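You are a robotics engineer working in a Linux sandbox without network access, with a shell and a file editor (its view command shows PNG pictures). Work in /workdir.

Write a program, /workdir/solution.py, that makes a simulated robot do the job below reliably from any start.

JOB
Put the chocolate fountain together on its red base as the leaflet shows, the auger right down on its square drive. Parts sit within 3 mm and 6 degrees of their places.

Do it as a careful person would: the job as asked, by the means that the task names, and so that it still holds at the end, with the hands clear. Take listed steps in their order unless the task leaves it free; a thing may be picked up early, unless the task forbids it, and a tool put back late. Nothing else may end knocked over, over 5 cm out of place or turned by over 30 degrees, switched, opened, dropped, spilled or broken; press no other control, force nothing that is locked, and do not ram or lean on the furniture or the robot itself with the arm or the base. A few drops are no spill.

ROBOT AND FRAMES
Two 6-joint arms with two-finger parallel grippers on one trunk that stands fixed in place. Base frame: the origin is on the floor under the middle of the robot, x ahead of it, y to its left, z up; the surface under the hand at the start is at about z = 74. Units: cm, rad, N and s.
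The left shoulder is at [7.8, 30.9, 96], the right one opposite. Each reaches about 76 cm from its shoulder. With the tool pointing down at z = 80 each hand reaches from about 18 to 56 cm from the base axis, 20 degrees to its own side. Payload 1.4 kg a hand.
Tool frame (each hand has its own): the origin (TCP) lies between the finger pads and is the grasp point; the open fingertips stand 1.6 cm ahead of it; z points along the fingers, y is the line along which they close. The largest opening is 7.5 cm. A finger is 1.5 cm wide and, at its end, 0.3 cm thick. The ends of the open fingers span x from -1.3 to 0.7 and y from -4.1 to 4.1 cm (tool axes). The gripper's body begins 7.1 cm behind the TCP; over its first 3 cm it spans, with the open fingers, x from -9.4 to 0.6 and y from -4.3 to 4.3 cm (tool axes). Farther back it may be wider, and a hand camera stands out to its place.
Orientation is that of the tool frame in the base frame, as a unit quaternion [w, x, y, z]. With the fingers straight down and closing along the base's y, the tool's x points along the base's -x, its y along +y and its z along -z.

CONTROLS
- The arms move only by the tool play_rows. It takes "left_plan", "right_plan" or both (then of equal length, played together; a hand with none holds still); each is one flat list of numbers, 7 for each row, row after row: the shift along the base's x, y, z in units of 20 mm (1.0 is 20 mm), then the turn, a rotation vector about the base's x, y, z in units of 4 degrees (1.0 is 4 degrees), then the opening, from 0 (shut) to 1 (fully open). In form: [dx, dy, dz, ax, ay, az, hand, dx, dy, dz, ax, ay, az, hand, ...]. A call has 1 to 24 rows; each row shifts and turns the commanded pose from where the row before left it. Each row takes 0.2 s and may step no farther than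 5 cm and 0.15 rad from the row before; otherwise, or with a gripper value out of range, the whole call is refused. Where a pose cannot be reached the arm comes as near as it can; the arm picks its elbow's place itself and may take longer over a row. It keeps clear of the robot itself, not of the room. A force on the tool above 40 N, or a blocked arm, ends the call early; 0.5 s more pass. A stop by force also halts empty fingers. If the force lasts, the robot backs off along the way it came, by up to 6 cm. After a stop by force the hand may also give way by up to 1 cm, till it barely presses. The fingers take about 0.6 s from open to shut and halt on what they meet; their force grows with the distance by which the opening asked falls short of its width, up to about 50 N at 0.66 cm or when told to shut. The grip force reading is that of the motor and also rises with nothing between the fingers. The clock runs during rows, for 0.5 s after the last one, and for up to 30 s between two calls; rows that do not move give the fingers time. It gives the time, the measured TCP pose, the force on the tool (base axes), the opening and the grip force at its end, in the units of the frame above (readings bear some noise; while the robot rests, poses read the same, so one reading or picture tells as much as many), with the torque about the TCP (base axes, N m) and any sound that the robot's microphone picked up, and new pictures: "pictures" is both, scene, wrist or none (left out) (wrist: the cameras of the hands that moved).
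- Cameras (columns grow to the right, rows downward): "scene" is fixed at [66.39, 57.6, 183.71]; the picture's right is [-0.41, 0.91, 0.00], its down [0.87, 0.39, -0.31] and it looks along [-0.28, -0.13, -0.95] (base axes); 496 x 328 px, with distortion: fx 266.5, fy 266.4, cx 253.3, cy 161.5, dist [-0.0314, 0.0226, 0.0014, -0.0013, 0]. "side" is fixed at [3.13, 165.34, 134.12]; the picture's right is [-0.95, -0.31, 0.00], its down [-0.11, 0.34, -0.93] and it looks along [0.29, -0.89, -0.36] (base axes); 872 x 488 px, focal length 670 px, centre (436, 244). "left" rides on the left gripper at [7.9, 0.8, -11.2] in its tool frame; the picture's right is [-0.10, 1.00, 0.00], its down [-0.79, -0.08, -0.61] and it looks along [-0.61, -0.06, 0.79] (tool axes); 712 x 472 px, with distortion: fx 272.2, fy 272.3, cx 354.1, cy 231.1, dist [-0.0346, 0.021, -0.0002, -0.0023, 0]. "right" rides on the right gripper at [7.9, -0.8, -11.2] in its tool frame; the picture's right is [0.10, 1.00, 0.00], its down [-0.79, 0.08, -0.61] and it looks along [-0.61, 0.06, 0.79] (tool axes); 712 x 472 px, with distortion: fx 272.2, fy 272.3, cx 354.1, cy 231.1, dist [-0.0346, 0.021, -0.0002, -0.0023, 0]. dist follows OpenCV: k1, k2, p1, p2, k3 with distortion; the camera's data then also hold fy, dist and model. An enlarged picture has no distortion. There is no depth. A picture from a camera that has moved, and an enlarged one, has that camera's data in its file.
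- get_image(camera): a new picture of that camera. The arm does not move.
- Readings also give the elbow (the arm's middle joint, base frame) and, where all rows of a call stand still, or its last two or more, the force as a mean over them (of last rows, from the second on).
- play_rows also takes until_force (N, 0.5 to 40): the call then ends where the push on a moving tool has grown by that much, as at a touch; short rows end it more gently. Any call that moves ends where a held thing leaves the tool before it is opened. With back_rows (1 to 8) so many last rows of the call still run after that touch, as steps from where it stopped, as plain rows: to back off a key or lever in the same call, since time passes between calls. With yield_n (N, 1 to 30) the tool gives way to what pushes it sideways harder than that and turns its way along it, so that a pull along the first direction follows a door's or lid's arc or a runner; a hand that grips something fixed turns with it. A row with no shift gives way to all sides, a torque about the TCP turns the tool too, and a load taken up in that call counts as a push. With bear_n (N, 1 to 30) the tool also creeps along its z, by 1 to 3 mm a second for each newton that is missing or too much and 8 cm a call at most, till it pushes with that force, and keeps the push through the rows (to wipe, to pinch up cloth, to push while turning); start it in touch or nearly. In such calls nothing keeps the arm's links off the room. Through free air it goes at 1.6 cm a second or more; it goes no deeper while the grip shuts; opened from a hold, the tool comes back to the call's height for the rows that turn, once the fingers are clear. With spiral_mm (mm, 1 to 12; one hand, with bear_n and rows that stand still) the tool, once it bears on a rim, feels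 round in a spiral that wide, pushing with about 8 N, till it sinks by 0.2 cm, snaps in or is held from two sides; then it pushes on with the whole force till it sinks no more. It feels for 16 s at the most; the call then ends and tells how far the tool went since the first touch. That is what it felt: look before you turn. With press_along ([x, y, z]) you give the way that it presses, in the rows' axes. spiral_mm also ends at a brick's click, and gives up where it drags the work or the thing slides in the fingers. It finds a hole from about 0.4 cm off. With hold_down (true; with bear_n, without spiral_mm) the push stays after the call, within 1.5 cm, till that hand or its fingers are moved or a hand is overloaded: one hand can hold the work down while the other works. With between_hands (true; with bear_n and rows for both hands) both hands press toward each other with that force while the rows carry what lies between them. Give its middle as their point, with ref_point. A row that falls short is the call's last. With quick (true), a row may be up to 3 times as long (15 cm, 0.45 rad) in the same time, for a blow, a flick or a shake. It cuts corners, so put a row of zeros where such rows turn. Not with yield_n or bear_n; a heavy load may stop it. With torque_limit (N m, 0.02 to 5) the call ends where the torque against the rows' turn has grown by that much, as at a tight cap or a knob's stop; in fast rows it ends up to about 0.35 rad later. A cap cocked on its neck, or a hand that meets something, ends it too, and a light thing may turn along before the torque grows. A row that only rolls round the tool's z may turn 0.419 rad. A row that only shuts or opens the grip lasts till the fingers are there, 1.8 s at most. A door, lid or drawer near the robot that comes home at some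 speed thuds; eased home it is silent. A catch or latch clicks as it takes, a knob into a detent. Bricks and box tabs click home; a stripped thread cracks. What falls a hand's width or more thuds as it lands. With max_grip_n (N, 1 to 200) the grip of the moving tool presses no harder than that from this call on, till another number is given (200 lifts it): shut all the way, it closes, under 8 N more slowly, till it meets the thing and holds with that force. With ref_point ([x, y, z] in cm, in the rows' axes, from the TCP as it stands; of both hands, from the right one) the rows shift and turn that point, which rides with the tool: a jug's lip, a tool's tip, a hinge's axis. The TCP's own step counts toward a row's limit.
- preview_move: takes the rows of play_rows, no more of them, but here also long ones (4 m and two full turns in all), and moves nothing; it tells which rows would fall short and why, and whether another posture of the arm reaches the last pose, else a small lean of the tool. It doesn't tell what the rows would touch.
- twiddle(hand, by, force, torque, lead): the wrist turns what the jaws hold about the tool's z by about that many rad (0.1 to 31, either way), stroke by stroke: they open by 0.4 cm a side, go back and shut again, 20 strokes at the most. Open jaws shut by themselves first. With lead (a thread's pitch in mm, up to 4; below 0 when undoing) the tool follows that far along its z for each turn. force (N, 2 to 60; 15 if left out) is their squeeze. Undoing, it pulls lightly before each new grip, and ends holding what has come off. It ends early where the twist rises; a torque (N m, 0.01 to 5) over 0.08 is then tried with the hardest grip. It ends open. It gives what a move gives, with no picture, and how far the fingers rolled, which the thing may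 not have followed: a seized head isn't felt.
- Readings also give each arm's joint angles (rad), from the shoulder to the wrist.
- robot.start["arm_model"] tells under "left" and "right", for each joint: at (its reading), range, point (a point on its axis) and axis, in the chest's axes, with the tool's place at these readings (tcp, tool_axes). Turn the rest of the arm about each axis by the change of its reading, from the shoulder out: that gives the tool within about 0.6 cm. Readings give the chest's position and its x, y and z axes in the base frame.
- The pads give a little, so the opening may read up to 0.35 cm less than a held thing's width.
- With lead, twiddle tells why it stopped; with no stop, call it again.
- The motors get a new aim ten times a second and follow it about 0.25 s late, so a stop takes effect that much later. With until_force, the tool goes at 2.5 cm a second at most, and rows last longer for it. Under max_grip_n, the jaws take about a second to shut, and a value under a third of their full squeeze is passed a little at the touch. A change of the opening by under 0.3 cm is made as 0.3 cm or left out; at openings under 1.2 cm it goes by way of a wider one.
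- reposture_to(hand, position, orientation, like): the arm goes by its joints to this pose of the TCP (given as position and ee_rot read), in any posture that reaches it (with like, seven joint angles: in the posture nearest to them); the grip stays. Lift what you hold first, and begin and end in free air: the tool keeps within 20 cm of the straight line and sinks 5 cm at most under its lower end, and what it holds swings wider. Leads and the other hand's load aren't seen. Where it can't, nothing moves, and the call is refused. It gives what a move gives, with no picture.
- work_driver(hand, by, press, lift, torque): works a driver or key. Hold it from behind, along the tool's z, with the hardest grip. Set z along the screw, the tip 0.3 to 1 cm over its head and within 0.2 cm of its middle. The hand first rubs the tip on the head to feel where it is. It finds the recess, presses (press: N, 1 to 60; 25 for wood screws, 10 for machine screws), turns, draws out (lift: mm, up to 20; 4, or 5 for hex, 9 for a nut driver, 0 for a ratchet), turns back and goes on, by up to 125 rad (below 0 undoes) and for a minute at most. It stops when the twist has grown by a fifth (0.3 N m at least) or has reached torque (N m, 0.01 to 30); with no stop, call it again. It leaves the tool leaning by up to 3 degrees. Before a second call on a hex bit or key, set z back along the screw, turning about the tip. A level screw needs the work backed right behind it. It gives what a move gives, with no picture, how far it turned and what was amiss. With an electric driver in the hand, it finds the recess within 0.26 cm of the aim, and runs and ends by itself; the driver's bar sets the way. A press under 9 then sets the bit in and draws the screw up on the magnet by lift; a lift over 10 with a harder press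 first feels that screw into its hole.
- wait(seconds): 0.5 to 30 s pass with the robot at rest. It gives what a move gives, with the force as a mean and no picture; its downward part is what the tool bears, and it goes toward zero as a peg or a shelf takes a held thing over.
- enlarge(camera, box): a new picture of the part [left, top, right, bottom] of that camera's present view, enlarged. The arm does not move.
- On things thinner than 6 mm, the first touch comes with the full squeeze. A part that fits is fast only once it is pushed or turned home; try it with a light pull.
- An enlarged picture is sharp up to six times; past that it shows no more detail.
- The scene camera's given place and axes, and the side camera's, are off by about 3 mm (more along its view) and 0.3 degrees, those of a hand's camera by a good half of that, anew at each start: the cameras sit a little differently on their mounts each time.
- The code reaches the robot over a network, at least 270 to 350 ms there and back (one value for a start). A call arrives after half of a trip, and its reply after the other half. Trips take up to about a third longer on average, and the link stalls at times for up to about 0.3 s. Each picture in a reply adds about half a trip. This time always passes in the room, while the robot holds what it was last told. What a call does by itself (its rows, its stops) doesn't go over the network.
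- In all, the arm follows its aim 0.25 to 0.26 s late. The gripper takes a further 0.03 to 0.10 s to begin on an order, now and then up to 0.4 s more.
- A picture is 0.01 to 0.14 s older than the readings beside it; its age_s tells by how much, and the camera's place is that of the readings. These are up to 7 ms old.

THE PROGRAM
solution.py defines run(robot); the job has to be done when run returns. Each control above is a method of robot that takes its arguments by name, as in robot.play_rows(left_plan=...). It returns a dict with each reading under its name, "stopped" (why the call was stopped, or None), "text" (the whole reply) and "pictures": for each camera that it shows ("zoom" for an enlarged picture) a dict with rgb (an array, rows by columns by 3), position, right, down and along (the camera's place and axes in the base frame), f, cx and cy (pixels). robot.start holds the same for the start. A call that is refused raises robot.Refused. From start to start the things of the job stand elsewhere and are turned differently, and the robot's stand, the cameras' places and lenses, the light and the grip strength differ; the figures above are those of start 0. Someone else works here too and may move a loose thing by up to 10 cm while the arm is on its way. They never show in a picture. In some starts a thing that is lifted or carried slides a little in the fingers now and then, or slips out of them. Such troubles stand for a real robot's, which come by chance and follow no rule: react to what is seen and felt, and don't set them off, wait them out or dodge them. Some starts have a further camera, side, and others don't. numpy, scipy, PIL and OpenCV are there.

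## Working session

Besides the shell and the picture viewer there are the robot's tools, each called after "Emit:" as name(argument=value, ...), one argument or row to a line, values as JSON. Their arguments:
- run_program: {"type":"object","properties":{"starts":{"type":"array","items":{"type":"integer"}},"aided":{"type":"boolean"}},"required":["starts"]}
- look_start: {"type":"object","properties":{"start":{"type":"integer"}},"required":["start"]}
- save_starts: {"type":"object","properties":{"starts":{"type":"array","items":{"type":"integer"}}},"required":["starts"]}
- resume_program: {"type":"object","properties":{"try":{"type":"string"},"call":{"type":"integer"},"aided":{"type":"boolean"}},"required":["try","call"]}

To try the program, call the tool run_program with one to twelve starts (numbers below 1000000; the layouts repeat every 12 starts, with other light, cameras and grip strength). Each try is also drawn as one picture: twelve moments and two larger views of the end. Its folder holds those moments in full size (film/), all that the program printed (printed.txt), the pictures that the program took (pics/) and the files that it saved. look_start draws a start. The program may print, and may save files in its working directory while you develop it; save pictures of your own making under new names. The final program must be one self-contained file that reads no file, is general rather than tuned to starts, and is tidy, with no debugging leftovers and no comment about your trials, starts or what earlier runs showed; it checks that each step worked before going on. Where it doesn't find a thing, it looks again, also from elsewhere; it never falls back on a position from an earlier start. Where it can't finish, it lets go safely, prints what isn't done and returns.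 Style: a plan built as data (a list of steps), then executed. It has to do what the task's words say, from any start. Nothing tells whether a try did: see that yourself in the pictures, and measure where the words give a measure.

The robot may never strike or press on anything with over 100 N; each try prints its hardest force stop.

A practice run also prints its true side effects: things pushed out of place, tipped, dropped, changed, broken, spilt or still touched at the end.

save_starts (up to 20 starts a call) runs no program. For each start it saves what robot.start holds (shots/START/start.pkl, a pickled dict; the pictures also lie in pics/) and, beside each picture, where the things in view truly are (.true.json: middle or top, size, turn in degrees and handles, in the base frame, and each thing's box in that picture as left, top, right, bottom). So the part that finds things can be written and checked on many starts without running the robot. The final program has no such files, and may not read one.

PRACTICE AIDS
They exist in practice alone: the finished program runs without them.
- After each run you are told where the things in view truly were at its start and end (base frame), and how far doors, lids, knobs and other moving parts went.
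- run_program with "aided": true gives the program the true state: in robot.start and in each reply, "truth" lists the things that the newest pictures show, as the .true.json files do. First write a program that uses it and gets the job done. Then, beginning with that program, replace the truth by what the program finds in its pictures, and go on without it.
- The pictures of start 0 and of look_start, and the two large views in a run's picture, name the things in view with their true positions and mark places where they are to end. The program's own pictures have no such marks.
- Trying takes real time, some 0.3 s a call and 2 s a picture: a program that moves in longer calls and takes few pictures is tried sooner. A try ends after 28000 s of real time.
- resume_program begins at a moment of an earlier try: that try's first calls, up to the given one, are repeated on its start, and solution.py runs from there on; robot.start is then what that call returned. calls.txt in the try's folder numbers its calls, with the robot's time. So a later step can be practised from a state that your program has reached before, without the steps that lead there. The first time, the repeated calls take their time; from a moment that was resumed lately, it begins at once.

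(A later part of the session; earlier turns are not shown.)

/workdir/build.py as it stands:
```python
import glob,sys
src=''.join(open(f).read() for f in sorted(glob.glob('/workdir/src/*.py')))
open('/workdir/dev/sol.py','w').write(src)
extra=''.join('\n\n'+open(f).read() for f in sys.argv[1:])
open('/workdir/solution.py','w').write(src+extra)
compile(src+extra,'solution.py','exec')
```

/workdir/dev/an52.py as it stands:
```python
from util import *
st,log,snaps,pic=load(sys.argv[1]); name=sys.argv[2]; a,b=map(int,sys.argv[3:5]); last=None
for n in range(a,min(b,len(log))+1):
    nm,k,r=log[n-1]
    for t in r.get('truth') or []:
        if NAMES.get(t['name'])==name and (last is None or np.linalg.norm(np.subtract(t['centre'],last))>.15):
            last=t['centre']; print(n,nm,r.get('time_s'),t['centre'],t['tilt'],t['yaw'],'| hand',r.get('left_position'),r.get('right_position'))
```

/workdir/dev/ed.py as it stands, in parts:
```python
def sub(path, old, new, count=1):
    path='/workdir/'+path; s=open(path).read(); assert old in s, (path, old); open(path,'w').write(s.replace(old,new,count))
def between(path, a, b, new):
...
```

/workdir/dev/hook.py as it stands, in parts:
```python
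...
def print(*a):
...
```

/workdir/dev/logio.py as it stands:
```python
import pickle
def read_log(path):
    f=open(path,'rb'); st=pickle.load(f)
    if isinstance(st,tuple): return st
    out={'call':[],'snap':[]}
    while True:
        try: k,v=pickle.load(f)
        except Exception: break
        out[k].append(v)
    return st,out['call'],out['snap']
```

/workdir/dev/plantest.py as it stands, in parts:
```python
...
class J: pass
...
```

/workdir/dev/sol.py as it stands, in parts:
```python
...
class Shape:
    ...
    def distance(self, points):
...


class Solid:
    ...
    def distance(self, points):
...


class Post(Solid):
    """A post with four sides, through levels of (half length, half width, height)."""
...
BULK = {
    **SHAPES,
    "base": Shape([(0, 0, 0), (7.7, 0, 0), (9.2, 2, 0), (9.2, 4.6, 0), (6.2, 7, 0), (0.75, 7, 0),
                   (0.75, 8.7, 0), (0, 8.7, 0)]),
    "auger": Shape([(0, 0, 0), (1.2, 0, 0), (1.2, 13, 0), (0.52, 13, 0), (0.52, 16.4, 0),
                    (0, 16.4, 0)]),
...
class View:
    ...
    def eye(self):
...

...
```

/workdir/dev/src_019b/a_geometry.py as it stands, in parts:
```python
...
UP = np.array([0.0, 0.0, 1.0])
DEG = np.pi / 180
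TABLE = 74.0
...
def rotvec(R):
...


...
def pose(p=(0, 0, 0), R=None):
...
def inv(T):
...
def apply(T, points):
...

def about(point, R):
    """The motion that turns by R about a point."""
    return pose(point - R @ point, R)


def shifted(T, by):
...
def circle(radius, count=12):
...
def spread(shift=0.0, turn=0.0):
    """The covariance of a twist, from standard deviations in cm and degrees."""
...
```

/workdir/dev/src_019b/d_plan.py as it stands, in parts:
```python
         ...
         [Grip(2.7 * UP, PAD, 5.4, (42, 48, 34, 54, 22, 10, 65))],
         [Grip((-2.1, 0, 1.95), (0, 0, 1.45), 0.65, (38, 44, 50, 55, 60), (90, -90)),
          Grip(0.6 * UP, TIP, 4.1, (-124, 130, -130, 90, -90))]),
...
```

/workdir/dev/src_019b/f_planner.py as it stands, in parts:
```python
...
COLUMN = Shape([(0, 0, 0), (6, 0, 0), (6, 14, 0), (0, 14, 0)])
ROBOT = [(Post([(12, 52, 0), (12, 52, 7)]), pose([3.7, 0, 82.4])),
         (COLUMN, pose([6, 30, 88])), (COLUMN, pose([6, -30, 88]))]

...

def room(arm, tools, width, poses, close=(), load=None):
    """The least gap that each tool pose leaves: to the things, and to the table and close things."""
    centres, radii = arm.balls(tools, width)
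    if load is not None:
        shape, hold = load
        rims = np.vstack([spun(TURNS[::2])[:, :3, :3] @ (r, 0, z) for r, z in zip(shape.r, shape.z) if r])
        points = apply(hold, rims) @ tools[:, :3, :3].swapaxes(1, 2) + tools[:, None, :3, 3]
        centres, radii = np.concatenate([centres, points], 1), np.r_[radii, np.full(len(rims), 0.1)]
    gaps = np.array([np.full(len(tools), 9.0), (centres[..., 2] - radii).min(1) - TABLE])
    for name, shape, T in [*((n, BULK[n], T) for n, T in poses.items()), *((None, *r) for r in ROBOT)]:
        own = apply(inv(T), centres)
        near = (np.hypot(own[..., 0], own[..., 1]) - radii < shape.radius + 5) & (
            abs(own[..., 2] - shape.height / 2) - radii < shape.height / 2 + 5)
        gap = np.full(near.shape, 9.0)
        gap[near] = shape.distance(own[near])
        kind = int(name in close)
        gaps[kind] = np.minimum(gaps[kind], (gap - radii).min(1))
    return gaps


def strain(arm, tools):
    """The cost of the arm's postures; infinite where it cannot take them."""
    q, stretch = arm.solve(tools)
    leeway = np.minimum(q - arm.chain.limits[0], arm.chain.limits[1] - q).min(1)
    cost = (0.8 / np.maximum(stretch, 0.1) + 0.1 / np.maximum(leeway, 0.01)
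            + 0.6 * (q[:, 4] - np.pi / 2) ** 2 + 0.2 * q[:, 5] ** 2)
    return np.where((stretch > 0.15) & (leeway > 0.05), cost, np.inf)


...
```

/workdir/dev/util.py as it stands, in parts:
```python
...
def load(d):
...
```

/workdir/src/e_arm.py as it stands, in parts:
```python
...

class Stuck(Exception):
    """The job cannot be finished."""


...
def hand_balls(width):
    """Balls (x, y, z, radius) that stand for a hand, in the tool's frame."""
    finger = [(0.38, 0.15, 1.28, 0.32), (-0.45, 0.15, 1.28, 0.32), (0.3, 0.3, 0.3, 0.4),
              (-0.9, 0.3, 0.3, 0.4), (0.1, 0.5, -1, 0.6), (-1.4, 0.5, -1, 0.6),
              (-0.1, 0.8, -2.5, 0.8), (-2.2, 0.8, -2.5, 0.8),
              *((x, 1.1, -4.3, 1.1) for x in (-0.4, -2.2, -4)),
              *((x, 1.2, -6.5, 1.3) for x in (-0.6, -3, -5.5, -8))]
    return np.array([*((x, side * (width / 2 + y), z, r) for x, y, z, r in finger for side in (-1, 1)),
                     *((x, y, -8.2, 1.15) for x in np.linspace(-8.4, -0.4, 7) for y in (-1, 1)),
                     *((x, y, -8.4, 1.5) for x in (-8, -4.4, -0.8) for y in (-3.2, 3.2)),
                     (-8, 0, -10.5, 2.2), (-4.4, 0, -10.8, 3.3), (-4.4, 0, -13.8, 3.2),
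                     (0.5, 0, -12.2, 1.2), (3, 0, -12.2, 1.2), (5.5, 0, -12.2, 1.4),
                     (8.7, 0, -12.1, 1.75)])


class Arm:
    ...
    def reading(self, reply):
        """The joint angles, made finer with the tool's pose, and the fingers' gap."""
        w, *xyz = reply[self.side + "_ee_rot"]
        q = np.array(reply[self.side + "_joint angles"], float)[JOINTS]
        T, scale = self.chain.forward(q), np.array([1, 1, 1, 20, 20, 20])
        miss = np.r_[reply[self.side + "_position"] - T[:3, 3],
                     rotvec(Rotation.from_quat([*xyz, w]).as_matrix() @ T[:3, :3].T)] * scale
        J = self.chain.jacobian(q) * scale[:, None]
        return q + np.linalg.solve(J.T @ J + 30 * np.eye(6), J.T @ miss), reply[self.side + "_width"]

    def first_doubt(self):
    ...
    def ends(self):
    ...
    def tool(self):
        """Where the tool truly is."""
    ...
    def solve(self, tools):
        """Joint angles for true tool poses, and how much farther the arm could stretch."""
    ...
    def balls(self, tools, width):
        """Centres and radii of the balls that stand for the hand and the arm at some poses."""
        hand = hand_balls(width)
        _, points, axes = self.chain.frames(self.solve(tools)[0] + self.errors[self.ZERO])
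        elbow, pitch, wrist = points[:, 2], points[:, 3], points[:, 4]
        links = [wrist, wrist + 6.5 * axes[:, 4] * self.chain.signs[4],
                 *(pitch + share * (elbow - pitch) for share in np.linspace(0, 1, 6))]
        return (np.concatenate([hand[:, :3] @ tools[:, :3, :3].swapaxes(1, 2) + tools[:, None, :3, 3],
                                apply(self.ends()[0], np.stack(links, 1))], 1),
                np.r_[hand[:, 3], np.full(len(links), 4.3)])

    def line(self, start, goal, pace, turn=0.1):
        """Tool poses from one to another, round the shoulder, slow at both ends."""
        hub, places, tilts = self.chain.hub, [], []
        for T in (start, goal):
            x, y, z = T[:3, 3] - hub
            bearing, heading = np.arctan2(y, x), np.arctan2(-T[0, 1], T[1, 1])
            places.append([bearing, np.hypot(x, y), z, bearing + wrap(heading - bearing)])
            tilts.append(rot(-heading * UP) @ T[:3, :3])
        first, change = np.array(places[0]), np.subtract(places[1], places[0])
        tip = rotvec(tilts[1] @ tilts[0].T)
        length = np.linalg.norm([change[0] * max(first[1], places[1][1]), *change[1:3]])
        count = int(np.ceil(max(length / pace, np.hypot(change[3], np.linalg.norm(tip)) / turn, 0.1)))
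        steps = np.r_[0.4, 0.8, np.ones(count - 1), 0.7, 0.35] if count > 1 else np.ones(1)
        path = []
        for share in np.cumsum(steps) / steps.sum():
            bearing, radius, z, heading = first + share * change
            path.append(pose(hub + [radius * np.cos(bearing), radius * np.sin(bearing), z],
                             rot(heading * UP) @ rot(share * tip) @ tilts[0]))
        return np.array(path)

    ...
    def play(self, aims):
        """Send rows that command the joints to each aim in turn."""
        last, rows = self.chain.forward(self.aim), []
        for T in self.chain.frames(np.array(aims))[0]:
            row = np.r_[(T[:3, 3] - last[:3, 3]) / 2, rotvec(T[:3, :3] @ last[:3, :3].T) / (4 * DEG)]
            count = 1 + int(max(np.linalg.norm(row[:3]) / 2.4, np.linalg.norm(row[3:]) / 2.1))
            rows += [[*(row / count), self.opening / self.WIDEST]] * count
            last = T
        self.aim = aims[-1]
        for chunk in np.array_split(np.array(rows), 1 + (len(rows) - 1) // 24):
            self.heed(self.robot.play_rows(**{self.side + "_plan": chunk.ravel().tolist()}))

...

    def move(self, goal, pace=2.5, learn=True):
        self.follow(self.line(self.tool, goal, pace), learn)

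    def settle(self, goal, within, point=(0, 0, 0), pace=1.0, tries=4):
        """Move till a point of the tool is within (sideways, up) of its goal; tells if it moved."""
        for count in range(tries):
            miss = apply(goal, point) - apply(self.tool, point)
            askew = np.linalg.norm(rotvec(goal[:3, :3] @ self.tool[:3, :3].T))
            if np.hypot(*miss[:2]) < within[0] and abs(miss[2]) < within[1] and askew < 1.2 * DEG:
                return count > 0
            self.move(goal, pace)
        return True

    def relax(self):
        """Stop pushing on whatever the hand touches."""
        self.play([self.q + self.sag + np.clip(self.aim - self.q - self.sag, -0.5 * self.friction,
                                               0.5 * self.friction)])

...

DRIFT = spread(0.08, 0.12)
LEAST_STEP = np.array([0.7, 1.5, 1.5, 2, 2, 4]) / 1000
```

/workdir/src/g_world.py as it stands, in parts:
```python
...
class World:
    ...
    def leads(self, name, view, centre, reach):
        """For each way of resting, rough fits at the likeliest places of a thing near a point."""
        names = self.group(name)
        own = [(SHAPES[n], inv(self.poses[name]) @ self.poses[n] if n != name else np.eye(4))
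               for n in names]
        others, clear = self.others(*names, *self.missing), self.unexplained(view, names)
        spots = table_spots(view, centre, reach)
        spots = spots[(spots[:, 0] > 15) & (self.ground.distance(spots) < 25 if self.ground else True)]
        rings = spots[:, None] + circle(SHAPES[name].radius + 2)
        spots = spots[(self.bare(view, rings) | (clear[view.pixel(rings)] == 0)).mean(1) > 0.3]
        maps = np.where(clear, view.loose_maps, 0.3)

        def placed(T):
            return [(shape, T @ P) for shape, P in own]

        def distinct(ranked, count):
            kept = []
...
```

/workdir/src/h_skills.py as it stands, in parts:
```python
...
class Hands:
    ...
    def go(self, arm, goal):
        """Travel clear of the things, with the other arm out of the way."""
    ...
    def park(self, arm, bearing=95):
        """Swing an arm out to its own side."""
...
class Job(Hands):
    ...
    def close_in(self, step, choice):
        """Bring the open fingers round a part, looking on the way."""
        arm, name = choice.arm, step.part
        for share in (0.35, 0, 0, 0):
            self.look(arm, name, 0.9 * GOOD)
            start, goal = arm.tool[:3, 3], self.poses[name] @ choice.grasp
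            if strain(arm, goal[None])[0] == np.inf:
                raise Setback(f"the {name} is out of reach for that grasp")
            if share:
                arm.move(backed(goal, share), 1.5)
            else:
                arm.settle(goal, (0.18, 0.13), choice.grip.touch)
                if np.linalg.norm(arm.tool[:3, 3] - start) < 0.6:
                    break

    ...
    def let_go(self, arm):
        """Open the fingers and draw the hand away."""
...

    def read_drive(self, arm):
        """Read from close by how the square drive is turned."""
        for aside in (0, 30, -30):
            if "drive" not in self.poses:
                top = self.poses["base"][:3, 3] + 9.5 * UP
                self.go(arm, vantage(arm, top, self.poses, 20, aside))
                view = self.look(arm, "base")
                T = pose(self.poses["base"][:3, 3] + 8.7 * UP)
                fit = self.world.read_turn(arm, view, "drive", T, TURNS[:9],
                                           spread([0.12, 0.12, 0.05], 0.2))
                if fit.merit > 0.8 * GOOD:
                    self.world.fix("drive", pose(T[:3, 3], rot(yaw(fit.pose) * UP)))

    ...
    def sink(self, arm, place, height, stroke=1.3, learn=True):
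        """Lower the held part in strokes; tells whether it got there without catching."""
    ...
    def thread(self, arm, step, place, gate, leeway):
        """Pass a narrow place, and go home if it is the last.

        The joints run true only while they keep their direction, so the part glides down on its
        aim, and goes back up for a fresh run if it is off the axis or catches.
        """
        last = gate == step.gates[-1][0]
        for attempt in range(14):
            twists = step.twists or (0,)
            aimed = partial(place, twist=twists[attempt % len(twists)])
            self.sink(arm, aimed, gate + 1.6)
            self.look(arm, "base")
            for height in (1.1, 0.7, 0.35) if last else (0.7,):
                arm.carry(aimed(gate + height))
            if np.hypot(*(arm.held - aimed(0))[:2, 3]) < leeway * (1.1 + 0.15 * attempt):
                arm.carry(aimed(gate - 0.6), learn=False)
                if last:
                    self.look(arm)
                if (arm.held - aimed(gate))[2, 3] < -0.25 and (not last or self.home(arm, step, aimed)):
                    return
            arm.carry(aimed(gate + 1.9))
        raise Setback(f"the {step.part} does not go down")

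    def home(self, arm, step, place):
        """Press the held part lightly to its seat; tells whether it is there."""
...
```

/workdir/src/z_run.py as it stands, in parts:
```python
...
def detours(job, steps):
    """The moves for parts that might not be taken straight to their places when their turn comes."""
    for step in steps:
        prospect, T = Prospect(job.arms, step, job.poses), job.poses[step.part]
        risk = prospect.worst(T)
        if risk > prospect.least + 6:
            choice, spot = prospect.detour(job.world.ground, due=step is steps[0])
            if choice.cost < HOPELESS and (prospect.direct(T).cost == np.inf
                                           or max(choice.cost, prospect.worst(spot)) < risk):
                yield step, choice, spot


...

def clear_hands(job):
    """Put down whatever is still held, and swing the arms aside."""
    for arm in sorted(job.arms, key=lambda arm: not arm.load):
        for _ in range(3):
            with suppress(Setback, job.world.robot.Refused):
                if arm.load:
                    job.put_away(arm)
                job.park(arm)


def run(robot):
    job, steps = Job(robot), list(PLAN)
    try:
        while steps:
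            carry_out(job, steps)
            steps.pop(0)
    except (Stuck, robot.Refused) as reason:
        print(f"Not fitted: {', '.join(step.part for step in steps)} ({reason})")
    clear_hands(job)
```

```bash
cd /workdir/dev && cat an50.py; ls ../runs | cut -c1-3 | sort | uniq -c | tail -12; for r in 016 017 018 019 020; do python3 an49.py $r 2>&1 | grep -E "\[-?[0-9]" | python3 -c "
import sys,re,ast
for l in sys.stdin:
    n,rest=l.split(' ',1)
    try: ev=ast.literal_eval(rest)
    except Exception: continue
    ev=[e for e in ev if abs(e[3][0])+abs(e[3][1])>3]
    if ev: print(n,ev[:2])
"; done; grep -l "left the tool" ../runs/01[2-8]*/printed.txt ../runs/020*/printed.txt | while read f; do echo $f $(grep -A1 "left the tool" $f | cut -c1-50 | tr '\n' ' '); done
```

```text
from util import *
for d in sorted(sum((glob.glob(f'/workdir/runs/{r}_start*') for r in sys.argv[1:]),[])):
    try: st,log,snaps=read_log(d+'/log.pkl')
    except Exception as e: continue
    shut={}
    for i,(name,k,r) in enumerate(log):
        for side in('left','right'):
            if side+'_plan' in k:
                if k[side+'_plan'][-1]==0 and side not in shut: shut[side]=(i+1,r['time_s'],r[side+'_position'])
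                elif k[side+'_plan'][-1]>0: shut.pop(side,None)
                if r.get('stopped') and 'left the tool' in r['stopped']:
                    print(os.path.basename(d),i+1,r['time_s'],r[side+'_position'],'shut',shut.get(side),r['stopped'][:30],[(t['name'],t['centre'],t['tilt']) for t in r.get('truth') or [] if np.linalg.norm(np.subtract(t['centre'],r[side+'_position'])[:2])<9])
      2 009
      1 010
      1 011
      1 012
      1 013
      1 014
      2 015
     12 016
      2 017
     12 018
     12 019
     12 020
016_start11 [('base', 19, 20, [2.9, 4.1, 0.0], 'held at', None), ('crown', 38, 39, [2.8, 0.6, 0.0], 'held at', None)]
016_start8 [('base', 28, 29, [3.1, -5.2, 0.0], 'held at', None)]
019_start36 [('base', 31, 32, [8.1, 3.2, 0.0], 'held at', None)]
019_start38 [('middle', 357, 358, [3.7, 3.9, 0.0], 'held at', 377)]
019_start42 [('crown', 37, 38, [3.9, 7.1, 0.0], 'held at', 100)]
020_start48 [('bowl', 27, 28, [-2.8, 7.7, 0.0], 'held at', 72)]
020_start49 [('base', 21, 22, [-1.9, 6.4, 0.0], 'held at', None)]
020_start51 [('crown', 46, 47, [7.8, 3.4, 0.0], 'held at', None)]
020_start54 [('bowl', 57, 58, [4.7, -5.8, 0.0], 'held at', 77)]
020_start59 [('base', 24, 25, [-5.4, 4.9, 0.0], 'held at', None)]
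../runs/015_start0/printed.txt STOPPED 51 stopped in row 9 (left hand): the he left_position: [34.75, 65.2, 90.29] -- SETBACK the left arm was stopped: stopped in row 9 seat 51 t=94 left bowl
../runs/016_start0/printed.txt STOPPED 117 stopped in row 5 (left hand): the h tower: the tower is lost from sight
../runs/016_start3/printed.txt STOPPED 77 stopped in row 7 (left hand): the he bowl: the bowl is lost from sight
../runs/016_start8/printed.txt STOPPED 286 stopped in row 5 (left hand): the h middle: the middle is lost from sight -- STOPPED 341 stopped in row 7 (right hand): the small: the small is lost from sight
../runs/016_start9/printed.txt STOPPED 193 stopped in row 6 (left hand): the h middle: the middle is lost from sight
../runs/018_start128/printed.txt STOPPED 72 stopped in row 5 (left hand): the he bowl: the bowl is not where it was STOPPED 130 stopped in row 6 (left hand): the h auger: the crown is not where it was
../runs/018_start25/printed.txt STOPPED 37 stopped in row 4 (left hand): the he bowl: the bowl is not where it was
../runs/020_start152/printed.txt STOPPED 63 stopped in row 5 (left hand): the he bowl: the bowl is not where it was
```

```bash
cd /workdir/dev && python3 an50.py 015 016 018 020 | cut -c1-330; cat drops.py
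```

```text
015_start0 51 93.9 [34.75, 65.2, 90.29] shut (48, 87.1, [35.23, 73.13, 76.63]) stopped in row 9 (left hand):  [('fountain bowl', [33.8, 69.0, 76.1], 0)]
016_start0 117 197.7 [25.5, 50.48, 96.59] shut (114, 192.0, [22.94, 52.51, 84.58]) stopped in row 5 (left hand):  []
016_start3 77 131.6 [66.54, 25.33, 79.19] shut (76, 129.0, [66.47, 25.36, 76.46]) stopped in row 7 (left hand):  [('fountain bowl', [65.5, 25.5, 76.1], 0)]
016_start8 286 488.3 [30.91, -15.06, 85.08] shut (283, 482.7, [25.01, -21.13, 77.39]) stopped in row 5 (left hand):  [('middle fountain tier', [27.2, -19.0, 75.6], 0)]
016_start8 341 608.4 [67.37, 1.83, 80.35] shut (340, 605.6, [67.74, 2.1, 78.97]) stopped in row 7 (right hand): [('small fountain tier', [68.3, 2.6, 75.6], 0)]
016_start9 193 331.1 [50.06, 15.21, 86.97] shut (190, 325.1, [53.08, 9.69, 77.91]) stopped in row 6 (left hand):  [('middle fountain tier', [51.0, 13.7, 75.6], 0)]
018_start128 72 165.1 [59.49, 29.3, 81.14] shut (69, 159.0, [65.72, 29.12, 75.37]) stopped in row 5 (left hand):  [('fountain bowl', [62.2, 29.4, 76.1], 0)]
018_start128 130 270.8 [69.54, 25.45, 77.52] shut (127, 265.0, [78.14, 19.79, 75.48]) stopped in row 6 (left hand):  [('fountain crown', [76.5, 22.0, 75.3], 0)]
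018_start25 37 67.0 [29.95, 70.46, 82.15] shut (34, 61.4, [30.0, 74.39, 77.62]) stopped in row 4 (left hand):  [('fountain bowl', [28.5, 67.5, 76.1], 0)]
020_start152 63 116.2 [58.66, 29.05, 80.91] shut (59, 109.7, [65.2, 28.87, 75.39]) stopped in row 5 (left hand):  [('fountain bowl', [62.3, 29.2, 76.1], 0)]

# ---- injected drops
_rng = np.random.default_rng()
_DROP = {n for n, p in dict(auger=.8, tower=.7, crown=.5, large=.12, middle=.12, small=.12).items() if _rng.random() < p}
_travel = Hands.travel
def travel(self, arm, goal):
    if arm.load in _DROP:
        name = arm.load; _DROP.discard(name); path = route(arm, goal, self.poses); self.parked.pop(arm, None)
        k = int(min(_rng.integers(1, 6), len(path) - 2))
        arm.follow(path[:max(k, 1)]); arm.load = None; arm.opening = gape(arm.grip); arm.follow(path[k:k + 2])
        print('INJECTED drop', name, self.world.robot.n, np.round(arm.held[:3, 3], 1).tolist())
        raise Lost(name, arm.held)
    return _travel(self, arm, goal)
Hands.travel = travel
```

```bash
cd /workdir/dev && python3 an52.py 16/0 tower 105 135 | cut -c1-200 | head -12; for r in 37 42 47 41 43 38 39 40 45 46 140 36; do echo $r $(grep INJECTED ../runs/019_start$r/printed.txt | tr '\n' ' '); done; python3 - <<'E'
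from util import *
st,log,snaps,pic=load('16/0')
print(log[116][2]['text'][:600]); print(np.reshape(log[116][1]['left_plan'],(-1,7))[:7])
st,log,snaps,pic=load('20/152')
print(log[62][2]['text'][:600]); print(np.reshape(log[62][1]['left_plan'],(-1,7))[:7])
E
```

```text
105 get_image None [22.8, 52.8, 81.7] 0 -172.0 | hand None None
115 play_rows 194.3 [22.4, 52.4, 81.9] 2 -173.0 | hand [22.85, 52.14, 86.87] [3.44, -59.59, 111.18]
117 play_rows 197.7 [27.1, 64.4, 76.2] 94 164.0 | hand [25.5, 50.48, 96.59] [3.44, -59.59, 111.18]
37 INJECTED drop auger 91 [32.0, 20.9, 81.0] INJECTED drop tower 164 [26.1, 41.4, 80.5]
42 INJECTED drop crown 104 [79.7, 23.6, 78.5] INJECTED drop auger 167 [28.1, 0.9, 81.3] INJECTED drop tower 246 [37.8, 7.4, 84.2]
47 INJECTED drop crown 58 [65.4, -2.1, 79.6] INJECTED drop auger 163 [34.0, -2.9, 82.5] INJECTED drop tower 243 [37.6, 10.6, 85.9]
41 INJECTED drop auger 124 [35.1, -0.4, 84.0]
43 INJECTED drop crown 95 [72.2, 26.5, 76.7] INJECTED drop auger 155 [28.2, -4.0, 79.9]
38 INJECTED drop tower 172 [32.4, -3.8, 81.4] INJECTED drop middle 381 [38.4, -17.5, 79.4]
39 INJECTED drop crown 40 [70.6, -0.3, 78.8] INJECTED drop auger 156 [34.4, -1.8, 82.3] INJECTED drop tower 233 [42.7, 14.3, 87.7] INJECTED drop large 324 [43.8, -9.9, 86.9]
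40 INJECTED drop auger 104 [21.8, 20.1, 83.6] INJECTED drop tower 216 [30.8, 27.4, 83.8] INJECTED drop small 430 [52.7, 54.3, 84.6]
45 INJECTED drop crown 89 [46.5, 72.4, 76.8]
46 INJECTED drop auger 122 [32.0, -3.1, 81.2]
140
36 INJECTED drop crown 103 [43.9, 79.0, 76.6] INJECTED drop auger 134 [35.0, 30.9, 82.0] INJECTED drop tower 214 [28.6, 53.0, 87.4]
time_s: 197.7
left_position: [25.5, 50.48, 96.59]
left_ee_rot: [0.285, -0.621, 0.684, 0.256]
left_wrist_force: [0.6, 0.1, 0.4]
left_moment: [0.01, 0.01, -0.01]
left_width: 0.0
left_gripper_force: 35.2
left_joint angles: [-0.569, -0.342, 0.0, 2.278, 0.653, 2.157, 0.735]
left_elbow: [0.2, 26.31, 120.89]
right_position: [3.44, -59.59, 111.18]
right_ee_rot: [0.209, 0.7, 0.645, -0.224]
right_wrist_force: [0.1, -0.4, -0.5]
right_moment: [0.02, -0.04, 0.02]
right_width: 7.51
right_gripper_force: 0.0
right_joint angles: [-1.66, -0.202, 0.0, 1.545, 1.175, 1.564, -0.005]
right_elbow: [6.31, -26.69, 121.
[[ 0.11 -0.2   0.37 -0.13  0.05 -0.72  0.  ]
 [ 0.24 -0.19  0.94  0.04 -0.04 -1.25  0.  ]
 [ 0.3  -0.24  1.17  0.05 -0.05 -1.56  0.  ]
 [ 0.29 -0.25  1.17  0.05 -0.05 -1.55  0.  ]
 [ 0.28 -0.26  1.17  0.05 -0.05 -1.55  0.  ]
 [ 0.28 -0.27  1.17  0.04 -0.05 -1.54  0.  ]
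 [ 0.27 -0.28  1.17  0.04 -0.05 -1.54  0.  ]]
time_s: 116.2
left_position: [58.66, 29.05, 80.91]
left_ee_rot: [0.277, 0.001, 0.961, 0.004]
left_wrist_force: [-0.3, -0.4, 0.6]
left_moment: [-0.01, 0.04, 0.05]
left_width: 0.0
left_gripper_force: 39.5
left_joint angles: [0.023, 0.794, 0.0, 1.463, 0.321, 1.592, 0.016]
left_elbow: [26.81, 29.51, 114.52]
right_position: [3.14, -59.74, 111.28]
right_ee_rot: [0.209, 0.7, 0.644, -0.23]
right_wrist_force: [-0.2, 0.4, 0.1]
right_moment: [-0.02, -0.04, -0.01]
right_width: 7.5
right_gripper_force: 0.0
right_joint angles: [-1.667, -0.201, 0.0, 1.543, 1.168, 1.566, -0.012]
right_elbow: [6.28, -26.8, 121
[[-0.76  0.02 -0.62  0.01  0.51 -0.    0.  ]
 [-0.66  0.02  0.44 -0.   -0.    0.    0.  ]
 [-0.82  0.02  0.55 -0.   -0.   -0.    0.  ]
 [-0.82  0.02  0.55 -0.   -0.    0.    0.  ]
 [-0.81  0.02  0.55 -0.   -0.   -0.    0.  ]
 [-0.57  0.02  0.38 -0.   -0.    0.    0.  ]
 [-0.28  0.01  0.19 -0.   -0.    0.    0.  ]]
```

```bash
cd /workdir && PYTHONPATH=dev python3 - <<'E'
from ed import *
sub('src/d_plan.py','0.65, (38, 44, 50, 55, 60), (90, -90))','0.65, (38, 44, 50, 55, 60, 65, 70), (90, -90))')
sub('src/h_skills.py','''            if strain(arm, goal[None])[0] == np.inf:
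''','''            if strain(arm, goal[None], 0.15 if share else -0.15)[0] == np.inf:
''')
sub('src/f_planner.py','''def strain(arm, tools):
    """The cost of the arm's postures; infinite where it cannot take them."""''','''def strain(arm, tools, spare=0.15):
    """The cost of the arm's postures; infinite where it has not some reach to spare."""''')
sub('src/f_planner.py','(stretch > 0.15)','(stretch > spare)')
E
python3 build.py; awk 'length>100{print FILENAME": "FNR": "length}' src/*.py; python3 -m pyflakes solution.py 2>&1 | head; python3 - <<'E'
import ast,re
s=open('/workdir/solution.py').read(); t=ast.parse(s)
names=set()
for n in ast.walk(t):
    if isinstance(n,(ast.FunctionDef,ast.ClassDef)): names.add(n.name)
    if isinstance(n,ast.Assign):
        for x in n.targets:
            for y in ast.walk(x):
                if isinstance(y,ast.Name) and y.id.isupper(): names.add(y.id)
                if isinstance(y,ast.Attribute): names.add(y.attr)
    if isinstance(n,(ast.Import,ast.ImportFrom)):
        for a in n.names: names.add(a.asname or a.name)
print([(n,c) for n in sorted(names) if (c:=len(re.findall(r'\b'+n+r'\b',s)))<2])
print([n.name for n in ast.walk(t) if isinstance(n,ast.FunctionDef) and not ast.get_docstring(n) and len(n.body)>2])
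E
```

```text
src/e_arm.py: 33: 103
src/e_arm.py: 85: 101
src/e_arm.py: 134: 102
src/e_arm.py: 149: 102
src/e_arm.py: 177: 101
src/f_planner.py: 43: 101
src/f_planner.py: 47: 106
src/f_planner.py: 51: 103
src/g_world.py: 248: 103
src/h_skills.py: 310: 104
src/z_run.py: 6: 101
python3.13: No module named pyflakes
[]
['pose', 'shifted', 'cheapest', 'run', '__init__', 'distance', 'hides', '__init__', 'edges', '__init__', 'edges', 'hides', 'hides', '__init__', '__init__', '__init__', '__init__', '__init__', '__init__', 'free', '__init__', 'hand_view', 'scene_view', '__init__', 'choose', 'better', 'distinct', 'weigh']
```

```bash
cd /workdir && PYTHONPATH=dev python3 - <<'E'
from ed import *
sub('src/e_arm.py','''    return np.array([*((x, side * (width / 2 + y), z, r) for x, y, z, r in finger for side in (-1, 1)),
''','''    return np.array([*((x, side * (width / 2 + y), z, r)
                       for x, y, z, r in finger for side in (-1, 1)),
''')
sub('src/e_arm.py','''        return q + np.linalg.solve(J.T @ J + 30 * np.eye(6), J.T @ miss), reply[self.side + "_width"]
''','''        finer = q + np.linalg.solve(J.T @ J + 30 * np.eye(6), J.T @ miss)
        return finer, reply[self.side + "_width"]
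''')
sub('src/e_arm.py','''        return (np.concatenate([hand[:, :3] @ tools[:, :3, :3].swapaxes(1, 2) + tools[:, None, :3, 3],
                                apply(self.ends()[0], np.stack(links, 1))], 1),
                np.r_[hand[:, 3], np.full(len(links), 4.3)])
''','''        centres = [apply_each(tools, hand[:, :3]), apply(self.ends()[0], np.stack(links, 1))]
        return np.concatenate(centres, 1), np.r_[hand[:, 3], np.full(len(links), 4.3)]
''')
sub('src/a_geometry.py','''def about(point, R):''','''def apply_each(poses, points):
    return points @ poses[:, :3, :3].swapaxes(1, 2) + poses[:, None, :3, 3]


def about(point, R):''')
sub('src/e_arm.py','''        count = int(np.ceil(max(length / pace, np.hypot(change[3], np.linalg.norm(tip)) / turn, 0.1)))
''','''        angle = np.hypot(change[3], np.linalg.norm(tip))
        count = int(np.ceil(max(length / pace, angle / turn, 0.1)))
''')
sub('src/e_arm.py','''            row = np.r_[(T[:3, 3] - last[:3, 3]) / 2, rotvec(T[:3, :3] @ last[:3, :3].T) / (4 * DEG)]
''','''            row = np.r_[(T - last)[:3, 3] / 2, rotvec(T[:3, :3] @ last[:3, :3].T) / (4 * DEG)]
''')
between('src/e_arm.py','''    def settle(self''','''    def relax(self''','''    def settle(self, goal, point):
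        """Move till a point of the tool is right where a goal pose has it."""
        for _ in range(4):
            miss = apply(goal, point) - apply(self.tool, point)
            askew = np.linalg.norm(rotvec(goal[:3, :3] @ self.tool[:3, :3].T))
            if np.hypot(*miss[:2]) < 0.18 and abs(miss[2]) < 0.13 and askew < 1.2 * DEG:
                return
            self.move(goal, 1.0)

''')
sub('src/h_skills.py','arm.settle(goal, (0.18, 0.13), choice.grip.touch)','arm.settle(goal, choice.grip.touch)')
sub('src/e_arm.py','''    def move(self, goal, pace=2.5, learn=True):''','''    def move(self, goal, pace, learn=True):''')
sub('src/e_arm.py','''

DRIFT = spread(0.08, 0.12)
LEAST_STEP = np.array([0.7, 1.5, 1.5, 2, 2, 4]) / 1000
''','')
sub('src/e_arm.py','''class Stuck(Exception):''','''# How far a hand's error drifts as the arm moves, and the least step of each joint (rad).
DRIFT = spread(0.08, 0.12)
LEAST_STEP = np.array([0.7, 1.5, 1.5, 2, 2, 4]) / 1000


class Stuck(Exception):''')
between('src/f_planner.py','''def room(arm''','''        own = apply(inv(T), centres)''','''def room(arm, tools, width, poses, close=(), load=None):
    """The least gaps at each tool pose: to the things, and to the table and close things."""
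    centres, radii = arm.balls(tools, width)
    if load is not None:
        shape, hold = load
        rims = np.vstack([circle(r, 18) + z * UP for r, z in zip(shape.r, shape.z) if r])
        centres = np.concatenate([centres, apply_each(tools, apply(hold, rims))], 1)
        radii = np.r_[radii, np.full(len(rims), 0.1)]
    gaps = np.array([np.full(len(tools), 9.0), (centres[..., 2] - radii).min(1) - TABLE])
    for name, shape, T in [*((name, BULK[name], T) for name, T in poses.items()), *ROBOT]:
''')
sub('src/f_planner.py','''ROBOT = [(Post([(12, 52, 0), (12, 52, 7)]), pose([3.7, 0, 82.4])),
         (COLUMN, pose([6, 30, 88])), (COLUMN, pose([6, -30, 88]))]''','''ROBOT = [("stand", Post([(12, 52, 0), (12, 52, 7)]), pose([3.7, 0, 82.4])),
         ("shoulder", COLUMN, pose([6, 30, 88])), ("shoulder", COLUMN, pose([6, -30, 88]))]''')
sub('src/g_world.py','''        spots = spots[(spots[:, 0] > 15) & (self.ground.distance(spots) < 25 if self.ground else True)]
''','''        spots = spots[(spots[:, 0] > 15) & (not self.ground or self.ground.distance(spots) < 25)]
''')
sub('src/h_skills.py','''                if (arm.held - aimed(gate))[2, 3] < -0.25 and (not last or self.home(arm, step, aimed)):
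                    return
''','''                through = (arm.held - aimed(gate))[2, 3] < -0.25
                if through and (not last or self.home(arm, step, aimed)):
                    return
''')
sub('src/z_run.py','''    """The moves for parts that might not be taken straight to their places when their turn comes."""''',
'''    """The moves for parts that might not go straight to their places when their turn comes."""''')
sub('src/h_skills.py','''    def read_drive(self, arm):''','''    def release(self, arm):
        """Lower the held part onto whatever is under it, and let go."""
        start = arm.held
        with suppress(Setback):
            self.sink(arm, lambda height: shifted(start, (TABLE + height - start[2, 3]) * UP), 0)
        self.let_go(arm)

    def read_drive(self, arm):''')
between('src/z_run.py','''def clear_hands(job):''','''def run(robot):''','''def clear_hands(job):
    """Put down whatever is still held, and swing the arms aside."""
    for arm in job.arms:
        for way in job.put_away, job.put_away, job.release:
            with suppress(Setback):
                if arm.load:
                    way(arm)
    for arm in job.arms * 2:
        with suppress(Setback):
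            job.park(arm)


''')
E
python3 build.py dev/hook.py dev/drops.py;  awk 'length>100{print FILENAME": "FNR": "length}' src/*.py; grep -n "\.move(" src/*.py; cd dev; python3 plantest.py 0 3 8 2>&1 | cut -c1-300
```

```text
src/e_arm.py:77:        self.move(T @ inv(self.hold), pace, learn)
src/e_arm.py:226:            self.move(goal, 1.0)
src/h_skills.py:137:                arm.move(backed(goal, share), 1.5)
src/h_skills.py:164:            arm.move(entry, 1.2)
src/h_skills.py:182:        arm.move(backed(arm.tool), 1.2)
0 3s [stage crown l t38 w0.65 h-101 c7.9 -> [53. 39.] lean 0] | bowl: l t38 w3.3 h-2 c1.5 | auger: l t32 w1.04 h21 c0.5 | tower: l t45 w3.8 h45 c1.1 | large: l t54 w5.1 h54 c1.7 | middle: l t45 w4.6 h-2 c0.8 | small: l t45 w4.1 h19 c0.8 | crown: l t42 w5.4 h-1 c0.3
3 4s [stage crown l t44 w0.65 h88 c9.4 -> [53. 24.] lean 0] | bowl: l t38 w3.3 h1 c1.7 | auger: l t32 w1.04 h3 c0.9 | tower: l t51 w3.8 h0 c1.0 | large: r t54 w5.1 h-3 c1.0 | middle: r t52 w4.6 h-40 c1.8 | small: r t52 w4.1 h0 c1.2 | crown: l t42 w5.4 h-3 c0.4
8 3s [stage crown l t60 w0.65 h-80 c13.1 -> [53. 24.] lean 0] | bowl: l t38 w3.3 h5 c1.6 | auger: l t32 w1.04 h-4 c0.5 | tower: r t57 w3.8 h-78 c1.8 | large: r t54 w5.1 h4 c0.8 | middle: l t45 w4.6 h-13 c0.8 | small: r t60 w4.1 h-4 c2.1 | crown: l t42 w5.4 h-33 c0.6
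```

```bash
cd /workdir && sed -i 's/dict(auger=.8, tower=.7, crown=.5, large=.12, middle=.12, small=.12)/dict(auger=.8, tower=.9)/' dev/drops.py && cat >> dev/drops.py <<'E'
_carry_out = carry_out
def carry_out(job, steps):
    if steps[0].part == 'large': raise Stuck('TEST ENDS: tower is on')
    _carry_out(job, steps)
E
python3 build.py dev/hook.py dev/drops.py
```

```text
(no output)
```

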